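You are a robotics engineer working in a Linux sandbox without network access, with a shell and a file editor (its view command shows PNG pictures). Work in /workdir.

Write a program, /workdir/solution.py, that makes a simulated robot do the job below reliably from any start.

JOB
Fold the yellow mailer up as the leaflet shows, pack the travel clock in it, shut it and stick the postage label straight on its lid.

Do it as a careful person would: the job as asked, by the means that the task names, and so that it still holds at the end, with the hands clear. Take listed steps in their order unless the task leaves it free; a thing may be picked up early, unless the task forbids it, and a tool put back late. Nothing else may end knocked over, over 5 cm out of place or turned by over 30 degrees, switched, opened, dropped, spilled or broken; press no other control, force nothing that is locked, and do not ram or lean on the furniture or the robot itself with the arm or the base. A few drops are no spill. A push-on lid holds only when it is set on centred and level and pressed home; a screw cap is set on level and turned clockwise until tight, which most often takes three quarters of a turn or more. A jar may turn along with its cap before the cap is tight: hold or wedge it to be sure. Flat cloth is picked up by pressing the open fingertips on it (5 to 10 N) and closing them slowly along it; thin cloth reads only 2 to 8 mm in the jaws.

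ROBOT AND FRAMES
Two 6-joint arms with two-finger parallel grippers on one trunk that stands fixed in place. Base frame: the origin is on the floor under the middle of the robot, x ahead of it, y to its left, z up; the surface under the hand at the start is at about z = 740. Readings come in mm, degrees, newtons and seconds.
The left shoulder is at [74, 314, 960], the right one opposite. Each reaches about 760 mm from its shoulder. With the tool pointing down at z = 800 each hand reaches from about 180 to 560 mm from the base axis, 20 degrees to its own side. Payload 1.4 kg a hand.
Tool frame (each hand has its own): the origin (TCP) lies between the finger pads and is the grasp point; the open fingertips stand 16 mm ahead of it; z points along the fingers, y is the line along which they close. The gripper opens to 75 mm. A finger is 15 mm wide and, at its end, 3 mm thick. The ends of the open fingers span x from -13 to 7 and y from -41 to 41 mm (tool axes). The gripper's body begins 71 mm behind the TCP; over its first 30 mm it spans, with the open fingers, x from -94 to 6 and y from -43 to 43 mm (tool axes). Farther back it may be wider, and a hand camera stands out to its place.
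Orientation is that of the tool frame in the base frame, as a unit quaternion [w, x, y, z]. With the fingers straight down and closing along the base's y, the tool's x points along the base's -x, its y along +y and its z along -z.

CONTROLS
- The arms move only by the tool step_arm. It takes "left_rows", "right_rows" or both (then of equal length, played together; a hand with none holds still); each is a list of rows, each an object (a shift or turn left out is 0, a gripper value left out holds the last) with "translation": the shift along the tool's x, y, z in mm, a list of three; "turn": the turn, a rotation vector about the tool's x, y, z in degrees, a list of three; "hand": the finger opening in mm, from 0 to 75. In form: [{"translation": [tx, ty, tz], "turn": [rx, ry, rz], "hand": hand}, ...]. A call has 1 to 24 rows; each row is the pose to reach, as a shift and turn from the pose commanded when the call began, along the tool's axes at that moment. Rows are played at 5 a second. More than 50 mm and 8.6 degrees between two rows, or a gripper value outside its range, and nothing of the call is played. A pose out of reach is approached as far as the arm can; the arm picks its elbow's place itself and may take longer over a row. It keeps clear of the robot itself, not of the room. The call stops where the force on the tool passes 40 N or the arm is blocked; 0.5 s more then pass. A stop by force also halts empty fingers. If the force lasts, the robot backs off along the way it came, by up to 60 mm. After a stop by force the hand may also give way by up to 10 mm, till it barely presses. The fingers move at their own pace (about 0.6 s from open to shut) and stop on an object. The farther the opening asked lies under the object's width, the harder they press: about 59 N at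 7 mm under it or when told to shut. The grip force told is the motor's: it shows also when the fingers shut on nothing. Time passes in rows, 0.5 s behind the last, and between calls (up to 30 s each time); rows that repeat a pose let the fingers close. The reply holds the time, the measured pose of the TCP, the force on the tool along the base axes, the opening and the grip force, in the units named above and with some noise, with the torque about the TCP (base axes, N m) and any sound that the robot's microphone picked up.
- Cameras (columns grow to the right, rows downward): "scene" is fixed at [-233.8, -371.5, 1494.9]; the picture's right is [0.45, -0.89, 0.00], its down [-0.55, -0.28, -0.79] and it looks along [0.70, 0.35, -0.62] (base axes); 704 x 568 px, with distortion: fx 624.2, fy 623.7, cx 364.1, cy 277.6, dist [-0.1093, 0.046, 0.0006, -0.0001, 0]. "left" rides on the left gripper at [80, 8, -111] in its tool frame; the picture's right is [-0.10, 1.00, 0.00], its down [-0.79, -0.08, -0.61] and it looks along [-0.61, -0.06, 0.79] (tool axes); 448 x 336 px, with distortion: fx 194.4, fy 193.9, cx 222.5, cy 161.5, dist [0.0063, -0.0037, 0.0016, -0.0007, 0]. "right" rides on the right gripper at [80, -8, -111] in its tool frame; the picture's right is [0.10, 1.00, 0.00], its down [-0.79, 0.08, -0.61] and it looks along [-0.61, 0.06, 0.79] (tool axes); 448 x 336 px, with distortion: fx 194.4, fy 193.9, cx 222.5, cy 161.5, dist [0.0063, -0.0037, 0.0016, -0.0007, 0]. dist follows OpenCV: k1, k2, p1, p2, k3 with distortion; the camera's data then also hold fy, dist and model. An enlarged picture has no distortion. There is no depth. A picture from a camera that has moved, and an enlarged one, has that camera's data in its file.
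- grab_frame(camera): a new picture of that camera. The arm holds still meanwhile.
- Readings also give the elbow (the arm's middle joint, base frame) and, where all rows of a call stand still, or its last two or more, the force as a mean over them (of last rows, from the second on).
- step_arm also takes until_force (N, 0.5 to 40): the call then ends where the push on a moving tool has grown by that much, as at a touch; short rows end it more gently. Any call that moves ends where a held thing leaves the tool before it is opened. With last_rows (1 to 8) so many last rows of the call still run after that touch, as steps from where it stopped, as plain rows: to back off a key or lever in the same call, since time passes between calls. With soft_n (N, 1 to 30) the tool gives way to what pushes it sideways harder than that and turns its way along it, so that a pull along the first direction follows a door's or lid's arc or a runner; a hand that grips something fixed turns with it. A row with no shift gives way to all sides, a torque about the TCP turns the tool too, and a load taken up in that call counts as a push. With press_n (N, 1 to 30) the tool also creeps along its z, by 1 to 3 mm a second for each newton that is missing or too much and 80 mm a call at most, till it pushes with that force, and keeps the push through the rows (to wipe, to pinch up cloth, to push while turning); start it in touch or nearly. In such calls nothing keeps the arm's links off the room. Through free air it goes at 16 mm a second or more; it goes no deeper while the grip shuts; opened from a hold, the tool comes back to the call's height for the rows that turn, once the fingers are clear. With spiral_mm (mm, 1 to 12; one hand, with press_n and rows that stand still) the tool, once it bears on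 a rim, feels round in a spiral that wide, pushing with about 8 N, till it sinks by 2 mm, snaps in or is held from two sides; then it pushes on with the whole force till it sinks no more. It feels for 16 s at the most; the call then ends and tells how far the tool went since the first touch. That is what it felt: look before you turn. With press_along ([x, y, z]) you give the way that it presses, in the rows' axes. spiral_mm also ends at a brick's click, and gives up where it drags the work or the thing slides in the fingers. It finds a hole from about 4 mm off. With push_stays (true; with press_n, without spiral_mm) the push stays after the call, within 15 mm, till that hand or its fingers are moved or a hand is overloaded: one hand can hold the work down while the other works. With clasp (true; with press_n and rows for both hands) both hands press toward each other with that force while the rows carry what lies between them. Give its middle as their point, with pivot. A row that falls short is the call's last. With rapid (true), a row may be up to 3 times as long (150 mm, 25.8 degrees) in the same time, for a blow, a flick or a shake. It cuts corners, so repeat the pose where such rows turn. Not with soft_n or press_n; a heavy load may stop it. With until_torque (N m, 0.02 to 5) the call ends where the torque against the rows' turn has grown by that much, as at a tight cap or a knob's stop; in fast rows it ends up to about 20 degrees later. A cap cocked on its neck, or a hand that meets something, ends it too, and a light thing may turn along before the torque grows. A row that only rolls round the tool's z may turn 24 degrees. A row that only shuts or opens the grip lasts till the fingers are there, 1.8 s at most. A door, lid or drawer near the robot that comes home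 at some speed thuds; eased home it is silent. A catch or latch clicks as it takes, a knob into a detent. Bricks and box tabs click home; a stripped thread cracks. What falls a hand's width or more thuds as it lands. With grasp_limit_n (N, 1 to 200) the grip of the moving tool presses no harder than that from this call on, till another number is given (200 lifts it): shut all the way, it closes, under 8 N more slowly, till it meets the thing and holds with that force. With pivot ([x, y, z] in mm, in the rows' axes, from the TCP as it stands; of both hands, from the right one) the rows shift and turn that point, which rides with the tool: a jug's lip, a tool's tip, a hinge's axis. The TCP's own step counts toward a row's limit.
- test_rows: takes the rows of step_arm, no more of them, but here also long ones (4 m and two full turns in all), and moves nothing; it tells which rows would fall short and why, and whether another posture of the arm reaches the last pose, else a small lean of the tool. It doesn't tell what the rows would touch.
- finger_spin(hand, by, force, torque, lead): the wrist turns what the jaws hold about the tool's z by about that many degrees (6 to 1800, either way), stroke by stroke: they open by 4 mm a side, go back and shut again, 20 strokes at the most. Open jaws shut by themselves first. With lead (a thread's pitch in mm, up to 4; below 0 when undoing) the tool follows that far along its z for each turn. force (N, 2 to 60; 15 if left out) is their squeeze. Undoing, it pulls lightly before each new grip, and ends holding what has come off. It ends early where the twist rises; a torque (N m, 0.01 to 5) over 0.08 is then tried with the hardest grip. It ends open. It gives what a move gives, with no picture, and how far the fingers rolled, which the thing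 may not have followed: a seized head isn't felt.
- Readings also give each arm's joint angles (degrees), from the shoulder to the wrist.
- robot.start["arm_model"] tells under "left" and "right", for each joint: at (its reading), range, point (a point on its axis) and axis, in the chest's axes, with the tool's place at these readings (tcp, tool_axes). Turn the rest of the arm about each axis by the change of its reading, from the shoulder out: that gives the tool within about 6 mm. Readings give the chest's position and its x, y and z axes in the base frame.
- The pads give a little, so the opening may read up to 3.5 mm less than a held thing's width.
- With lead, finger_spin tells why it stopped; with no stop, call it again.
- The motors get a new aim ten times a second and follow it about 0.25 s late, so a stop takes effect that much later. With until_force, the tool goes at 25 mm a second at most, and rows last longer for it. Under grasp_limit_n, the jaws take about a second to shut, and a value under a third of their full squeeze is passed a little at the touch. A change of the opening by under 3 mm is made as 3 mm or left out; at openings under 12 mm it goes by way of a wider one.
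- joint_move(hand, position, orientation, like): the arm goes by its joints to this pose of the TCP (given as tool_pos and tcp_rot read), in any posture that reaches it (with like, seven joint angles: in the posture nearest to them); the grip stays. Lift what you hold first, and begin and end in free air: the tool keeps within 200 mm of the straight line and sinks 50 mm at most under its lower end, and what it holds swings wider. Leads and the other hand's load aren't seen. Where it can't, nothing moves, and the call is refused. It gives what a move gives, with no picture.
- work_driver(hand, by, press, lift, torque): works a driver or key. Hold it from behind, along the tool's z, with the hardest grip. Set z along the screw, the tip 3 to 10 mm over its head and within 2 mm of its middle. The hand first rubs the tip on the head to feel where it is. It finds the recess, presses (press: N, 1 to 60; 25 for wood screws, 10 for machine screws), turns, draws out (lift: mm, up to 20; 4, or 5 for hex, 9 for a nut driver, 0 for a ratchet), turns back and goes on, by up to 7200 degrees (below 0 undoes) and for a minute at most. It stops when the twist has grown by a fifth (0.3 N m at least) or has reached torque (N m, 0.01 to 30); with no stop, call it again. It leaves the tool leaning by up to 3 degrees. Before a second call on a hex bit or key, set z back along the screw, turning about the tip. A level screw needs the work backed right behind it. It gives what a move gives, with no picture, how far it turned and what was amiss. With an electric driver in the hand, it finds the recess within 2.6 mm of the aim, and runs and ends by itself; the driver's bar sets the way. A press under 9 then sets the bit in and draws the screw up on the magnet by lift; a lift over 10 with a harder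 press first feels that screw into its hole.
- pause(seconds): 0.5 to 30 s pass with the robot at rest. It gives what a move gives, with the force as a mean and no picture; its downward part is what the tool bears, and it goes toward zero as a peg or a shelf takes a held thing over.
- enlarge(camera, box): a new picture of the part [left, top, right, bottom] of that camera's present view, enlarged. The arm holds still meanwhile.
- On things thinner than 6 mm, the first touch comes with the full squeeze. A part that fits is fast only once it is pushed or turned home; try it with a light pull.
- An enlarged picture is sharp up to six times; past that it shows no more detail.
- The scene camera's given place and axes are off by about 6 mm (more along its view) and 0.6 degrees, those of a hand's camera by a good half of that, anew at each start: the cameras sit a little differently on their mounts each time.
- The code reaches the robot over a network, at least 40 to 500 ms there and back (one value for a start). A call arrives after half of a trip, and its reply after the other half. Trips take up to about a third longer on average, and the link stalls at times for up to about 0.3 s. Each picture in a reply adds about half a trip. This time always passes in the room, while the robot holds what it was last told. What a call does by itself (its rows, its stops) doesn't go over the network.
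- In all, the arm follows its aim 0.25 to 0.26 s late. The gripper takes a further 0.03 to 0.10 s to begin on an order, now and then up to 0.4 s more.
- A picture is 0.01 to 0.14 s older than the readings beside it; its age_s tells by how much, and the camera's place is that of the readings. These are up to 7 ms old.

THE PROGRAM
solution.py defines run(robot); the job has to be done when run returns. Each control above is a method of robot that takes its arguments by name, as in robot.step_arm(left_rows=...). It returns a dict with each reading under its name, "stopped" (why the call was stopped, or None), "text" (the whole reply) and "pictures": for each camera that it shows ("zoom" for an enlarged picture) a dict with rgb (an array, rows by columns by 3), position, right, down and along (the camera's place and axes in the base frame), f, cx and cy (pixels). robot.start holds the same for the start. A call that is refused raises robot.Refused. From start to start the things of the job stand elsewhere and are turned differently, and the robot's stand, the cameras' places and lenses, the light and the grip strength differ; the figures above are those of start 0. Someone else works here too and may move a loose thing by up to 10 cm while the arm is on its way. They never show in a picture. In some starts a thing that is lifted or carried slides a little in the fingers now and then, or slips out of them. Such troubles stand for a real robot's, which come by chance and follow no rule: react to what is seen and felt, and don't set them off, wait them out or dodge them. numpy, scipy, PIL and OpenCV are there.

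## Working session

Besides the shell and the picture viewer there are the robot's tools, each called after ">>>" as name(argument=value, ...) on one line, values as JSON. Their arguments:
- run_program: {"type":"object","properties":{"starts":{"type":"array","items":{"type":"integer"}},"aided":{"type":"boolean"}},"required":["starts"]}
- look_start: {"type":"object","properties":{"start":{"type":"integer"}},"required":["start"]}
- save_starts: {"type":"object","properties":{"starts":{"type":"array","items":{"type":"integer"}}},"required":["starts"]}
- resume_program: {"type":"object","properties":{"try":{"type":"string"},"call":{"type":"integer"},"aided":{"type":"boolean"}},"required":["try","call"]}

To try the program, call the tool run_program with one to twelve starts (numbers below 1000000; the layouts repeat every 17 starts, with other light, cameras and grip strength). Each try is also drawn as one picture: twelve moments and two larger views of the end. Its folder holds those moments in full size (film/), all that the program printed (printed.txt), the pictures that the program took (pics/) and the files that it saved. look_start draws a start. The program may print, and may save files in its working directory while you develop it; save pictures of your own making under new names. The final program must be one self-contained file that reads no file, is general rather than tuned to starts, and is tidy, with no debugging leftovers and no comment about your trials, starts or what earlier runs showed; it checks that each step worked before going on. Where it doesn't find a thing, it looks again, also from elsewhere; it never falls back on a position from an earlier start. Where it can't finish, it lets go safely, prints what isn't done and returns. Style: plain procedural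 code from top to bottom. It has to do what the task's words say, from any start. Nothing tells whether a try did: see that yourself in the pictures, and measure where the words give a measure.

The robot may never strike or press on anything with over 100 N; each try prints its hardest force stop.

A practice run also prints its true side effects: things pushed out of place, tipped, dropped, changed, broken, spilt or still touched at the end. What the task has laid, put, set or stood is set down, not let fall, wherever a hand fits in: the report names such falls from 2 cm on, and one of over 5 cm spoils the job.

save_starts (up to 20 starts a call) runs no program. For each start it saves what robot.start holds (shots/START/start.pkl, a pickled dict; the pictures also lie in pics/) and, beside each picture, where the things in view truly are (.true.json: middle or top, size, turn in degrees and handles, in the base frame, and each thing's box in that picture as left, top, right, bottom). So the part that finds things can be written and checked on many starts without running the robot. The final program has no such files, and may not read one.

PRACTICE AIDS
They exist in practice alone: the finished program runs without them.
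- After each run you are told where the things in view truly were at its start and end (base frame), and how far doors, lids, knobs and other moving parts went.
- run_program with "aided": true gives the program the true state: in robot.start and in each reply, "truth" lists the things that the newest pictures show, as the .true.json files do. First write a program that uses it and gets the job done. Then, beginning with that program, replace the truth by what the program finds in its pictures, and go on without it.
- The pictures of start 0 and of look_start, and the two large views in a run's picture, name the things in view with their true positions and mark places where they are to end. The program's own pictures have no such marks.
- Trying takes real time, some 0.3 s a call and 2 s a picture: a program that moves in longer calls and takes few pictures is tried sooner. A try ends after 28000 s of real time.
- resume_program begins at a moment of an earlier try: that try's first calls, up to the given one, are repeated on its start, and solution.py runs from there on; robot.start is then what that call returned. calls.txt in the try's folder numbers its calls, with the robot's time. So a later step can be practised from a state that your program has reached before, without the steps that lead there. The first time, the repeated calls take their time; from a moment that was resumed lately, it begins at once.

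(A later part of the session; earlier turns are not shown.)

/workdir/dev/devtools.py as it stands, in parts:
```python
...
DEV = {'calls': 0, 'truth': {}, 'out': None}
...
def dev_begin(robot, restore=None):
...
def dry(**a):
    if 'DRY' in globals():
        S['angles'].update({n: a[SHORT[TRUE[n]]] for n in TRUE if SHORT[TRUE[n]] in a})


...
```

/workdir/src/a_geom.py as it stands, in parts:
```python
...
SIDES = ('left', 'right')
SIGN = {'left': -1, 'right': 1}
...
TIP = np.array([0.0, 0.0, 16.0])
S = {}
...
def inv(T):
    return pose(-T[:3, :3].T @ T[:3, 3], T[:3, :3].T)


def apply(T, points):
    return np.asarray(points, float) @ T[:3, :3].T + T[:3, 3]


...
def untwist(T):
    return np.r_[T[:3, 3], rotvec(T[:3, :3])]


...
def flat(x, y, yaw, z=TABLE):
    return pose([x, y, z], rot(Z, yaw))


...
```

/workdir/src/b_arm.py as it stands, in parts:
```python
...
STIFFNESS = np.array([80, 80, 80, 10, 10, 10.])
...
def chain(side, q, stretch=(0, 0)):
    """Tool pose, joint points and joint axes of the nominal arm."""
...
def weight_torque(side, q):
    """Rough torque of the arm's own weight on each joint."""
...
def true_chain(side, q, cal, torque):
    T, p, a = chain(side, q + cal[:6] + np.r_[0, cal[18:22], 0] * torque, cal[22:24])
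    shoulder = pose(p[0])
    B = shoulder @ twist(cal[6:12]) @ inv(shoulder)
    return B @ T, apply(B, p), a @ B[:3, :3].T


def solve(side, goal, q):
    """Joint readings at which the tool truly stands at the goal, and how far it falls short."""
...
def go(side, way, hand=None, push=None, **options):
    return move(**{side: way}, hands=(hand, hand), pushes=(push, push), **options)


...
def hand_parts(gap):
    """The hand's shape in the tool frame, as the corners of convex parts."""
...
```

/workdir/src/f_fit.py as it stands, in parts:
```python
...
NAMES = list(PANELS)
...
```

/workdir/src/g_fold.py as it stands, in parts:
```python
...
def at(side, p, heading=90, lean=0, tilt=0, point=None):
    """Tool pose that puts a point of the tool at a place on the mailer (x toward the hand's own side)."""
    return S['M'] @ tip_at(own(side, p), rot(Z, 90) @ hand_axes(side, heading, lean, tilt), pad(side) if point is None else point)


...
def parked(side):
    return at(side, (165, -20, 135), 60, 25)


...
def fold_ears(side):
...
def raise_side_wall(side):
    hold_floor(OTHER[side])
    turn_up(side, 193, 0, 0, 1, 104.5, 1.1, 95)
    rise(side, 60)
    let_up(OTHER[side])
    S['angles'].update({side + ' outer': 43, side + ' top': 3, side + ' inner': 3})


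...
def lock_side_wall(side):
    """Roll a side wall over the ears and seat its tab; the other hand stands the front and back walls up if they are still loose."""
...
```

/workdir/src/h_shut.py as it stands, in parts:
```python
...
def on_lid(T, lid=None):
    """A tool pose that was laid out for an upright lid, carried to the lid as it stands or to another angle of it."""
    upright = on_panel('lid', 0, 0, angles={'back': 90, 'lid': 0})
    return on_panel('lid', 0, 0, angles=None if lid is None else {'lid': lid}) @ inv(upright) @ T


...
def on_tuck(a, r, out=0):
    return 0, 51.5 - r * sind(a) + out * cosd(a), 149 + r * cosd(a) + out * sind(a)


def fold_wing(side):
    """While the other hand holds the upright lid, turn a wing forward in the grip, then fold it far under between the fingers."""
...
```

>>> resume_program(try="074_start12", call=256, aided=true)

```text
start 12: the program ran to its end; ended at 533 s after 11 calls; force stops 1, the hardest at 83 N; side effects: lp mailer right side is still touched; lp mailer right inner is still touched; picture: runs/075_start12/film.png
truly, at the start (base frame, mm): yellow mailer middle [368.0, -20.0, 741.0], turned -113.0 degrees; travel clock middle [423.0, 353.0, 752.0], turned 50.0 degrees; yellow mailer inside top [371.0, -22.0, 743.0], turned -113.0 degrees; postage label middle [492.0, -296.0, 815.0], turned -70.0 degrees; yellow mailer right outer wall middle [324.0, -124.0, 741.0], turned to -0.0 degrees (shut 90.0, open 0.0); yellow mailer right wall top middle [313.0, -149.0, 741.0], turned to 0.0 degrees (shut 90.0, open 0.0); yellow mailer right front ear middle [258.0, -90.0, 741.0], turned to -0.0 degrees (shut 90.0, open 0.0); yellow mailer right inner wall middle [303.0, -173.0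, 741.0], turned to 0.0 degrees (shut 90.0, open 0.0); yellow mailer right back ear middle [394.0, -148.0, 741.0], turned to 0.0 degrees (shut 90.0, open 0.0); yellow mailer left front ear middle [341.0, 107.0, 741.0], turned to -0.0 degrees (shut 90.0, open 0.0); yellow mailer front wall middle [299.0, 9.0, 741.0], turned to 0.0 degrees (shut 90.0, open 0.0); yellow mailer back wall middle [438.0, -50.0, 741.0], turned to -0.0 degrees (shut 90.0, open 0.0); yellow mailer right lid wing middle [470.0, -165.0, 741.0], turned to 0.0 degrees (shut 90.0, open 0.0); yellow mailer left outer wall middle [412.0, 84.0, 741.0], turned to -0.0 degrees (shut 90.0, open 0.0); yellow mailer left wall top middle [422.0, 109.0, 741.0], turned to -0.0 degrees (shut 90.0, open 0.0); yellow mailer left inner wall middle [433.0, 133.0, 741.0], turned to 0.0 degrees (shut 90.0, open 0.0)
truly, at the end (base frame, mm): yellow mailer middle [358.0, 42.0, 777.0], turned -89.0 degrees; travel clock middle [423.0, 353.0, 752.0], turned 50.0 degrees; yellow mailer inside top [362.0, 42.0, 778.0], turned -89.0 degrees; postage label middle [492.0, -296.0, 815.0], turned -70.0 degrees; yellow mailer right inner wall middle [359.0, -37.0, 842.0], turned to 86.5 degrees (shut 90.0, open 0.0); yellow mailer right outer wall middle [359.0, -53.0, 817.0], turned to 58.9 degrees (shut 90.0, open 0.0); yellow mailer right front ear middle [326.0, -40.0, 819.0], turned to 82.6 degrees (shut 90.0, open 0.0); yellow mailer right wall top middle [359.0, -60.0, 843.0], turned to 32.8 degrees (shut 90.0, open 0.0); yellow mailer right back ear middle [392.0, -39.0, 819.0], turned to 82.2 degrees (shut 90.0, open 0.0); yellow mailer left lid wing middle [419.0, 154.0, 855.0], turned to 4.9 degrees (shut 90.0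, open 0.0); yellow mailer right lid wing middle [422.0, -30.0, 892.0], turned to 1.4 degrees (shut 90.0, open 0.0); yellow mailer front wall middle [303.0, 45.0, 800.0], turned to 81.6 degrees (shut 90.0, open 0.0); yellow mailer back wall middle [413.0, 47.0, 801.0], turned to 82.0 degrees (shut 90.0, open 0.0); yellow mailer lid middle [421.0, 62.0, 873.0], turned to 1.0 degrees (shut 90.0, open 0.0); yellow mailer left front ear middle [323.0, 132.0, 785.0], turned to 82.6 degrees (shut 90.0, open 0.0); yellow mailer left back ear middle [390.0, 134.0, 785.0], turned to 79.4 degrees (shut 90.0, open 0.0)
truly, parts that move: yellow mailer right outer wall turns from 90 (shut) to 0 (open) degrees: -0 at the start, -0 to 90.7 on the way, 58.9 at the end; yellow mailer right wall top turns from 90 (shut) to 0 (open) degrees: 0 at the start, 0 to 61.8 on the way, 32.8 at the end; yellow mailer right front ear turns from 90 (shut) to 0 (open) degrees: -0 at the start, -0 to 92.2 on the way, 82.6 at the end; yellow mailer right inner wall turns from 90 (shut) to 0 (open) degrees: 0 at the start, 0 to 119.2 on the way, 86.5 at the end; yellow mailer right back ear turns from 90 (shut) to 0 (open) degrees: 0 at the start, 0 to 82.2 on the way, 82.2 at the end; yellow mailer left front ear turns from 90 (shut) to 0 (open) degrees: -0 at the start, -0 to 85.6 on the way, 82.6 at the end; yellow mailer front wall turns from 90 (shut) to 0 (open) degrees: 0 at the start, 0 to 87.4 on the way, 81.6 at the end; yellow mailer back wall turns from 90 (shut) to 0 (open) degrees: -0 at the start, -0 to 87.2 on the way, 82 at the end
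```

```bash
cd /workdir && ./nt | tail -18 | cut -c1-130
```

```text
#260 t526 R(91 -4 10) e(3 -1 -2) f(6 -3 -22) o8.6  |  !rslab=160 right hand out of reach, approached as far as the arm can: row 1 
STOPPED None row 1 (row 1: the arm would meet the robot's body; short by 23.0 mm and 6.0 degrees)
[-1.1, -1.4, 22.0] 50.9
#261 t527 R(91 -4 10) e(2 -1 -2) f(8 -3 -22) o8.6  |   right hand out of reach, approached as far as the arm can: row 1 (row 1: th
STOPPED None row 1 (row 1: the arm would meet the robot's body; short by 22.0 mm and 6.0 degrees)
[-1.6, -2.3, 21.6] 51.2
#262 t528 R(91 -4 9) e(1 -1 -3) f(9 -4 -22) o8.6  |   right hand out of reach, approached as far as the arm can: row 1 (row 1: the
STOPPED None row 1 (row 1: the arm would meet the robot's body; short by 24.0 mm and 7.0 degrees)
[-0.3, -1.7, 21.7] 50.7
#263 t528 R(91 -4 9) e(0 -1 -3) f(11 -4 -22) o8.6  |   right hand out of reach, approached as far as the arm can: row 1 (row 1: th
STOPPED None row 1 (row 1: the arm would meet the robot's body; short by 25.0 mm and 8.0 degrees)
[-1.3, -1.6, 21.9] 50.9
#264 t529 R(91 -4 9) e(0 0 0) f(0 0 -3) o8.6  |   right hand out of reach, approached as far as the arm can: row 1 (row 1: the arm
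STOPPED None row 1 (row 1: the arm would meet the robot's body; short by 3.0 mm and 0.0 degrees)
#265 t530 R(94 -5 5) e(3 -1 -4) f(0 -1 -1) o24.0  M 366 35 742 y-91 t0 | F=84 B=85 rt=51 ri=112  right hand out of reach, approach
STOPPED stopped in row 2 (right hand): the force on the tool passed its limit at 83 N (the readings are from after the stop); the 
#266 t532 R(87 -4 16) e(-9 -1 2) f(2 1 -1) o42.7  M 367 38 744 y-89 t2 | F=83 B=83 rt=34 ri=107 rfe=92  stops so far: 1, the harde
#267 t533 R(86 -13 70) e(0 -8 -5) f(0 1 1) o50.4  M 358 42 777 y-89 t11 | F=82 lbe=79 ro=59 rt=33 ri=86 rfe=83  stops so far: 1, t
```

```bash
cd /workdir && ./nt | head -9 | cut -c1-150; grep -n "83 N" runs/075_start12/notes.txt | cut -c1-700 | head -3; grep -o "![a-z]*slab=[0-9]*" runs/074_start12/notes.txt runs/072_start7/notes.txt | head -20 | tr '\n' ' '; tail -40 runs/049*/solution.py; cat runs/049*/notes.txt | head -30 | cut -c1-160
```

```text
runs/075_start12
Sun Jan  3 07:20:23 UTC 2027
#257 t523 L(-164 -20 136) e(1 0 1) f(0 0 0) o22.1 R(88 0 11) e(4 0 0) f(-1 0 -15) o8.2  M 368 47 742 y-90 t0 | F=87 B=87 L=1 lfe=83 lw=5 ro=90 rt=61 r
#258 t525 R(91 -3 9) e(6 0 -1) f(3 -1 -25) o8.6  M 369 47 741 y-90 t0 | rt=62 ri=118 !rslab=152 right hand out of reach, approached as far as the arm 
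STOPPED None row 3 (row 3: the arm would meet the robot's body; short by 11.0 mm and 3.0 degrees)
[-1.7, -2.1, 23.0] 51.4
#259 t525 R(91 -3 10) e(4 0 -1) f(5 -2 -23) o8.6  |  !rslab=156 right hand out of reach, approached as far as the arm can: row 1 (row 1: the arm would
STOPPED None row 1 (row 1: the arm would meet the robot's body; short by 36.0 mm and 8.0 degrees)
[-1.8, -1.6, 23.2] 51.0
22:#265 t530 R(94 -5 5) e(3 -1 -4) f(0 -1 -1) o24.0  M 366 35 742 y-91 t0 | F=84 B=85 rt=51 ri=112  right hand out of reach, approached as far as the arm can: row 1 (row 1: the arm would meet the robot's body; short by 4.0 mm and 1.0 degrees) stops so far: 1, the hardest at 83 N stopped in row 2 (right hand): the force on the tool passed its limit at 83 N (the readings are from after the stop); the commanded pose is now the measured one
23:STOPPED stopped in row 2 (right hand): the force on the tool passed its limit at 83 N (the readings are from after the stop); the commanded pose is now the measured one row 1 (row 1: the arm would meet the robot's body; short by 4.0 mm and 1.0 degrees)
24:#266 t532 R(87 -4 16) e(-9 -1 2) f(2 1 -1) o42.7  M 367 38 744 y-89 t2 | F=83 B=83 rt=34 ri=107 rfe=92  stops so far: 1, the hardest at 83 N
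runs/072_start7/notes.txt:!lslab=133 runs/072_start7/notes.txt:!lslab=136 runs/072_start7/notes.txt:!lslab=143 runs/072_start7/notes.txt:!rslab=96 runs/072_start7/notes.txt:!rslab=96 runs/072_start7/notes.txt:!lslab=99 runs/072_start7/notes.txt:!lslab=155 runs/072_start7/notes.txt:!lslab=142 runs/072_start7/notes.txt:!lslab=147 runs/072_start7/notes.txt:!lslab=140 runs/072_start7/notes.txt:!lslab=148 runs/072_start7/notes.txt:!lslab=143 runs/072_start7/notes.txt:!lslab=160 runs/072_start7/notes.txt:!lslab=158 runs/072_start7/notes.txt:!lslab=159 runs/072_start7/notes.txt:!lslab=157 runs/072_start7/notes.txt:!lslab=155 runs/072_start7/notes.txt:!lslab=157 runs/072_start7/notes.txt:!lslab=117     good = [v for v in values if test(v)]
    return '%d..%d' % (good[0], good[-1]) if good else '-'




def dry(**a):
    if 'DRY' in globals():
        S['angles'].update({n: a[SHORT[TRUE[n]]] for n in TRUE if SHORT[TRUE[n]] in a})
def run(robot):
    dev_begin(robot)
    rs=np.random.RandomState(1); out=[]
    def rows(side,Ts,gap):
        return [{'translation':d[:3].tolist(),'turn':d[3:].tolist(),'hand':gap} for d in (untwist(inv(S['cmd'][side])@T) for T in Ts)]
    def dist(P):
        w=[wrist_points(s,P[s]) for s in SIDES]
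        return None if w[0] is None or w[1] is None else apart(*w)
    move(tip_at([350,300,860],hand_axes('left',40,20)),tip_at([350,-250,860],hand_axes('right',40,20)),hands=(20,20))
    t0=time.time()
    while len(out)<260 and time.time()-t0<400:
        R={s:hand_axes(s,rs.choice([0,0,rs.uniform(-20,110),rs.uniform(-20,110)]),rs.uniform(-5,48),rs.uniform(-10,22)) for s in SIDES}
        p={s:np.array([rs.uniform(330,420),rs.uniform(20,70),rs.uniform(765,850)]) for s in SIDES}
        P=lambda d:{s:tip_at(p[s]-SIGN[s]*d/2*Y,R[s]) for s in SIDES}
        d=330
        while d>0 and (dist(P(d)) or 0)>150: d-=20
        if dist(P(d)) is None: continue
        Ts=[P(d+100)]+[P(d-5*k) for k in range(22)]
        try: r=robot.test_rows(**{s+'_rows':rows(s,[T[s] for T in Ts],20.) for s in SIDES})['text']
        except robot.Refused as e: r='REF'+str(e)
        out.append((Ts,r))
    body=[]
    while len(body)<120 and time.time()-t0<600:
        s=SIDES[len(body)%2]
        R=hand_axes(s,rs.choice([0,rs.uniform(-20,70)]),rs.uniform(0,50),rs.uniform(-10,22))
        T=tip_at([350,-SIGN[s]*rs.uniform(-60,220),rs.uniform(735,810)],R)
        x=apply(T,hand_parts(20).reshape(-1,3))[:,0].min()
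        Ts=[{s:pose([200-x-4*k,0,0])@T} for k in range(24)]
        body.append((Ts,robot.test_rows(**{s+'_rows':rows(s,[T[s] for T in Ts],20.)})['text']))
    pickle.dump((out,body,{k:v for k,v in S.items() if k!='robot'}),open('self.pkl','wb'))
    note(len(out),len(body),time.time()-t0)
260 120 92.80904483795166
```

```bash
cd /workdir && cat > dev/r.py <<'E'
def feas(name, f, angles, xs=range(350,451,20), ys=(20,60,110,160,190), yaw=-90):
    global planned
    rec={}
    def planned(goals):
        for side,(T,gap,push) in goals.items():
            gap=S['hand'][side] if gap is None else gap
            q=S['q'][side]; U,p,a=true_chain(side,q,S['cal'][side],weight_torque(side,q))
            Uc=chain(side,q+np.degrees(np.cross(a,apply(U,TIP)-p)@push/1000/STIFFNESS))[0]
            C=apply(Uc,hand_parts(gap).reshape(-1,3))
            rec['slab']=min(rec.get('slab',299),np.r_[C[C[:,2]<850,0],299].min())
            rec['short']=max(rec.get('short',0),np.linalg.norm(untwist(inv(U)@T)))
            rec['j3']=min(rec.get('j3',999),q[2])
    print(name)
    for y in ys:
        o=' y%3d'%y
        for x in xs:
            S.update(angles={**dict.fromkeys(NAMES[1:],0)},M=flat(x,y,yaw),place=flat(x,y,yaw)); dry(**angles)
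            for s in SIDES: S['q'][s]=solve(s,parked(s),[SIGN[s]*35,50,70,60,90,0])[0]; S['aim'][s]=parked(s); S['push'][s]=np.zeros(3)
            rec.clear(); f()
            o+=' |%d: %3d %2d %2s'%(x,rec['slab'],rec['j3'],'%d'%rec['short'] if rec['short']>2 else '')
        print(o)
def setup(robot):
    dev_begin(robot,('027_start8','placed'))
    S.update(clicks=0,edge=250,locked=set()); DEV['quiet']=-2.5
    for s in SIDES: S['cal'][s]*=0
A1=dict(F=70,B=72,lfe=80,lbe=80,rfe=80,rbe=80)
A2=dict(F=90,B=90,**{s+k:90 for s in 'lr' for k in ('o','t','i','fe','be')})
E
cat dev/r.py > dev/y.py; cat >> dev/y.py <<'E'
def run(robot):
    setup(robot); xs=range(350,411,15); ys=(20,60,110,190)
    feas('break',break_creases,dict(lw=47),xs,ys)
    feas('back',set_back_wall,dict(lw=47,F=18,B=32),xs,ys)
    feas('front',set_front_wall,dict(lw=47,F=18,B=82),xs,ys)
    feas('ears',lambda:(fold_ears('left'),fold_ears('right')),dict(lw=47,F=75,B=80),xs,ys)
    feas('side r',lambda:(raise_side_wall('right'),lock_side_wall('right')),A1,xs,ys)
    feas('side l',lambda:(raise_side_wall('left'),lock_side_wall('left')),{**A2,'lo':0,'lt':0,'li':0},xs,ys)
    feas('wings',lambda:(fold_wing('left'),fold_wing('right')),A2,xs,ys[:3])
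E
time ./dry y
```

```text
break
 y 20 |350: 193 69    |365: 206 61    |380: 220 52    |395: 234 41    |410: 248 26   
 y 60 |350: 193 66    |365: 207 58    |380: 220 49    |395: 234 36    |410: 248 26   
 y110 |350: 194 61    |365: 207 52    |380: 221 41    |395: 234 26    |410: 248 26  3
 y190 |350: 196 42    |365: 210 31    |380: 223 26  9 |395: 236 26 27 |410: 250 26 40
back
 y 20 |350: 246 58    |365: 260 49    |380: 273 36    |395: 287 26    |410: 299 26  4
 y 60 |350: 253 53    |365: 266 43    |380: 280 26    |395: 294 26  3 |410: 299 26  6
 y110 |350: 262 42    |365: 275 26    |380: 288 26  3 |395: 299 26  6 |410: 299 26  9
 y190 |350: 271 26  4 |365: 285 26  7 |380: 299 26 10 |395: 299 26 13 |410: 299 26 17
front
 y 20 |350: 167 111    |365: 182 106    |380: 197 102    |395: 212 98    |410: 227 93   
 y 60 |350: 167 105    |365: 182 101    |380: 197 97    |395: 212 92    |410: 227 87   
 y110 |350: 167 96    |365: 182 92    |380: 197 88    |395: 212 83    |410: 227 78   
 y190 |350: 167 77    |365: 182 72    |380: 197 67    |395: 212 61    |410: 227 54   
ears
 y 20 |350: 190 65    |365: 205 60    |380: 220 56  3 |395: 235 52  5 |410: 250 47  7
 y 60 |350: 190 69    |365: 205 65  3 |380: 220 61  4 |395: 234 57  6 |410: 249 53  8
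 y110 |350: 189 73  5 |365: 204 69  6 |380: 219 66  7 |395: 234 61  9 |410: 249 57 10
 y190 |350: 188 70 14 |365: 203 64 14 |380: 218 57 15 |395: 233 49 15 |410: 248 37 16
side r
 y 20 |350: 143 108    |365: 158 104    |380: 172 99    |395: 187 95    |410: 202 90   
 y 60 |350: 142 97    |365: 157 95    |380: 172 92    |395: 186 89    |410: 201 86   
 y110 |350: 141 81    |365: 156 78    |380: 171 75    |395: 186 72    |410: 200 68   
 y190 |350: 140 39    |365: 155 33    |380: 170 26    |395: 185 26    |410: 200 26  3
side l
 y 20 |350: 160 111    |365: 175 106    |380: 189 102    |395: 204 97    |410: 218 92   
 y 60 |350: 159 110    |365: 173 107    |380: 188 103    |395: 202 99    |410: 217 94   
 y110 |350: 157 100    |365: 171 97    |380: 186 93    |395: 200 90    |410: 215 86   
 y190 |350: 155 79    |365: 170 75    |380: 184 71    |395: 199 66    |410: 214 61   
wings
 y 20 |350: 211 105    |365: 226 101    |380: 241 97    |395: 256 92    |410: 271 87   
 y 60 |350: 211 103    |365: 226 99    |380: 241 94    |395: 256 89    |410: 271 84   
 y110 |350: 211 98    |365: 226 93    |380: 241 89    |395: 256 84    |410: 271 79   
seconds 7313.0
real	1m7.471s
user	1m7.091s
sys	0m0.394s
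```

```bash
cd /workdir && cat dev/r.py > dev/y.py; cat >> dev/y.py <<'E'
def run(robot):
    setup(robot); xs=range(365,411,15); ys=(20,60,110,190)
    feas('side l first',lambda:(raise_side_wall('left'),lock_side_wall('left')),A1,xs,ys)
    for lean,u,top in ((32,35,90),(45,45,100),(55,45,100),(55,45,110)):
        def f():
            go('right', at('right', (80, 20, 230), 90, 40))
            go('right',[on_lid(at('right', np.add(on_tuck(a, 20), u * X), 90, lean, -a)) for a in np.linspace(0,top,9)])
        feas('tuck %d %d %d'%(lean,u,top),f,{**A2,'lw':84,'rw':84},range(365,426,20),(20,60,100)); print(S['q']['right'])
    print(S['model']['right']['low'],S['model']['right']['high'])
E
time ./dry y;  awk '/== set_front_wall 171/,/== fold_ears left 226/' runs/072_start7/notes.txt | grep -E "o3[23]\." | cut -c1-130
```

```text
side l first
 y 20 |365: 158 106    |380: 173 102    |395: 188 97    |410: 202 92   
 y 60 |365: 159 103    |380: 174 100    |395: 188 97    |410: 203 94   
 y110 |365: 160 91    |380: 174 88    |395: 189 84    |410: 204 81   
 y190 |365: 160 63    |380: 175 59    |395: 190 55    |410: 204 49   
tuck 32 35 90
 y 20 |365: 299 80  9 |385: 299 73  8 |405: 299 66  7 |425: 299 57  6
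 y 60 |365: 299 73  6 |385: 299 65  5 |405: 299 57  4 |425: 299 46  3
 y100 |365: 255 62  3 |385: 275 54  2 |405: 295 43    |425: 299 26   
[ 55.44  50.22 124.97 -85.   113.47 -89.91]
tuck 45 45 100
 y 20 |365: 299 90 20 |385: 299 84 19 |405: 299 78 18 |425: 299 71 17
 y 60 |365: 266 86 18 |385: 273 80 17 |405: 293 74 16 |425: 299 66 14
 y100 |365: 253 80 15 |385: 274 74 14 |405: 292 67 13 |425: 299 59 11
[ 48.79  46.56 132.25 -85.    94.55 -95.9 ]
tuck 55 45 100
 y 20 |365: 299 90 19 |385: 290 84 18 |405: 299 78 16 |425: 299 71 15
 y 60 |365: 269 86 17 |385: 279 80 16 |405: 299 74 15 |425: 299 66 13
 y100 |365: 258 80 15 |385: 279 74 13 |405: 296 67 12 |425: 299 59 11
[ 42.66  45.52 134.16 -85.    77.12 -98.47]
tuck 55 45 110
 y 20 |365: 269 90 26 |385: 282 84 25 |405: 299 78 23 |425: 299 71 21
 y 60 |365: 260 86 24 |385: 281 80 23 |405: 299 74 21 |425: 299 66 20
 y100 |365: 260 80 22 |385: 277 74 20 |405: 297 67 19 |425: 299 59 17
[  41.33   47.18  133.35  -85.     74.04 -106.99]
[-145.  -85.   26.  -85.    5. -115.] [170. 115. 172.  85. 175. 115.]
seconds 2006.4
#185 t340 L(-134 -22 35) e(-7 27 18) f(3 -1 -5) o32.6  | F=94 lfe=0 
#186 t344 L(-61 -12 26) e(5 -6 0) f(0 0 0) o33.2  | F=81 
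#188 t362 L(-118 -13 87) e(1 1 1) f(0 0 0) o33.2  | F=78 
#189 t364 L(-150 -26 104) e(0 -1 -1) f(0 0 1) o33.2  |  
#204 t413 L(-61 -13 27) e(5 -5 0) f(0 0 0) o32.2  | F=81 lfe=21 
#206 t431 L(-118 -14 88) e(0 1 1) f(0 0 0) o32.2  | F=77 lfe=16 lbe=64 
#207 t433 L(-148 -31 126) e(0 0 0) f(0 0 0) o32.2  |  
#216 t449 L(-128 -52 16) e(-1 -3 0) f(1 3 -4) o32.2  |  
#217 t453 L(-64 -12 25) e(1 -4 -2) f(0 -1 1) o32.2  | lfe=141 
#219 t471 L(-118 -15 88) e(0 0 0) f(0 0 0) o32.2  | lfe=84 
#220 t473 L(-151 -25 104) e(-1 0 -1) f(0 0 1) o32.2  |  
real	0m18.346s
user	0m18.269s
sys	0m0.237s
```

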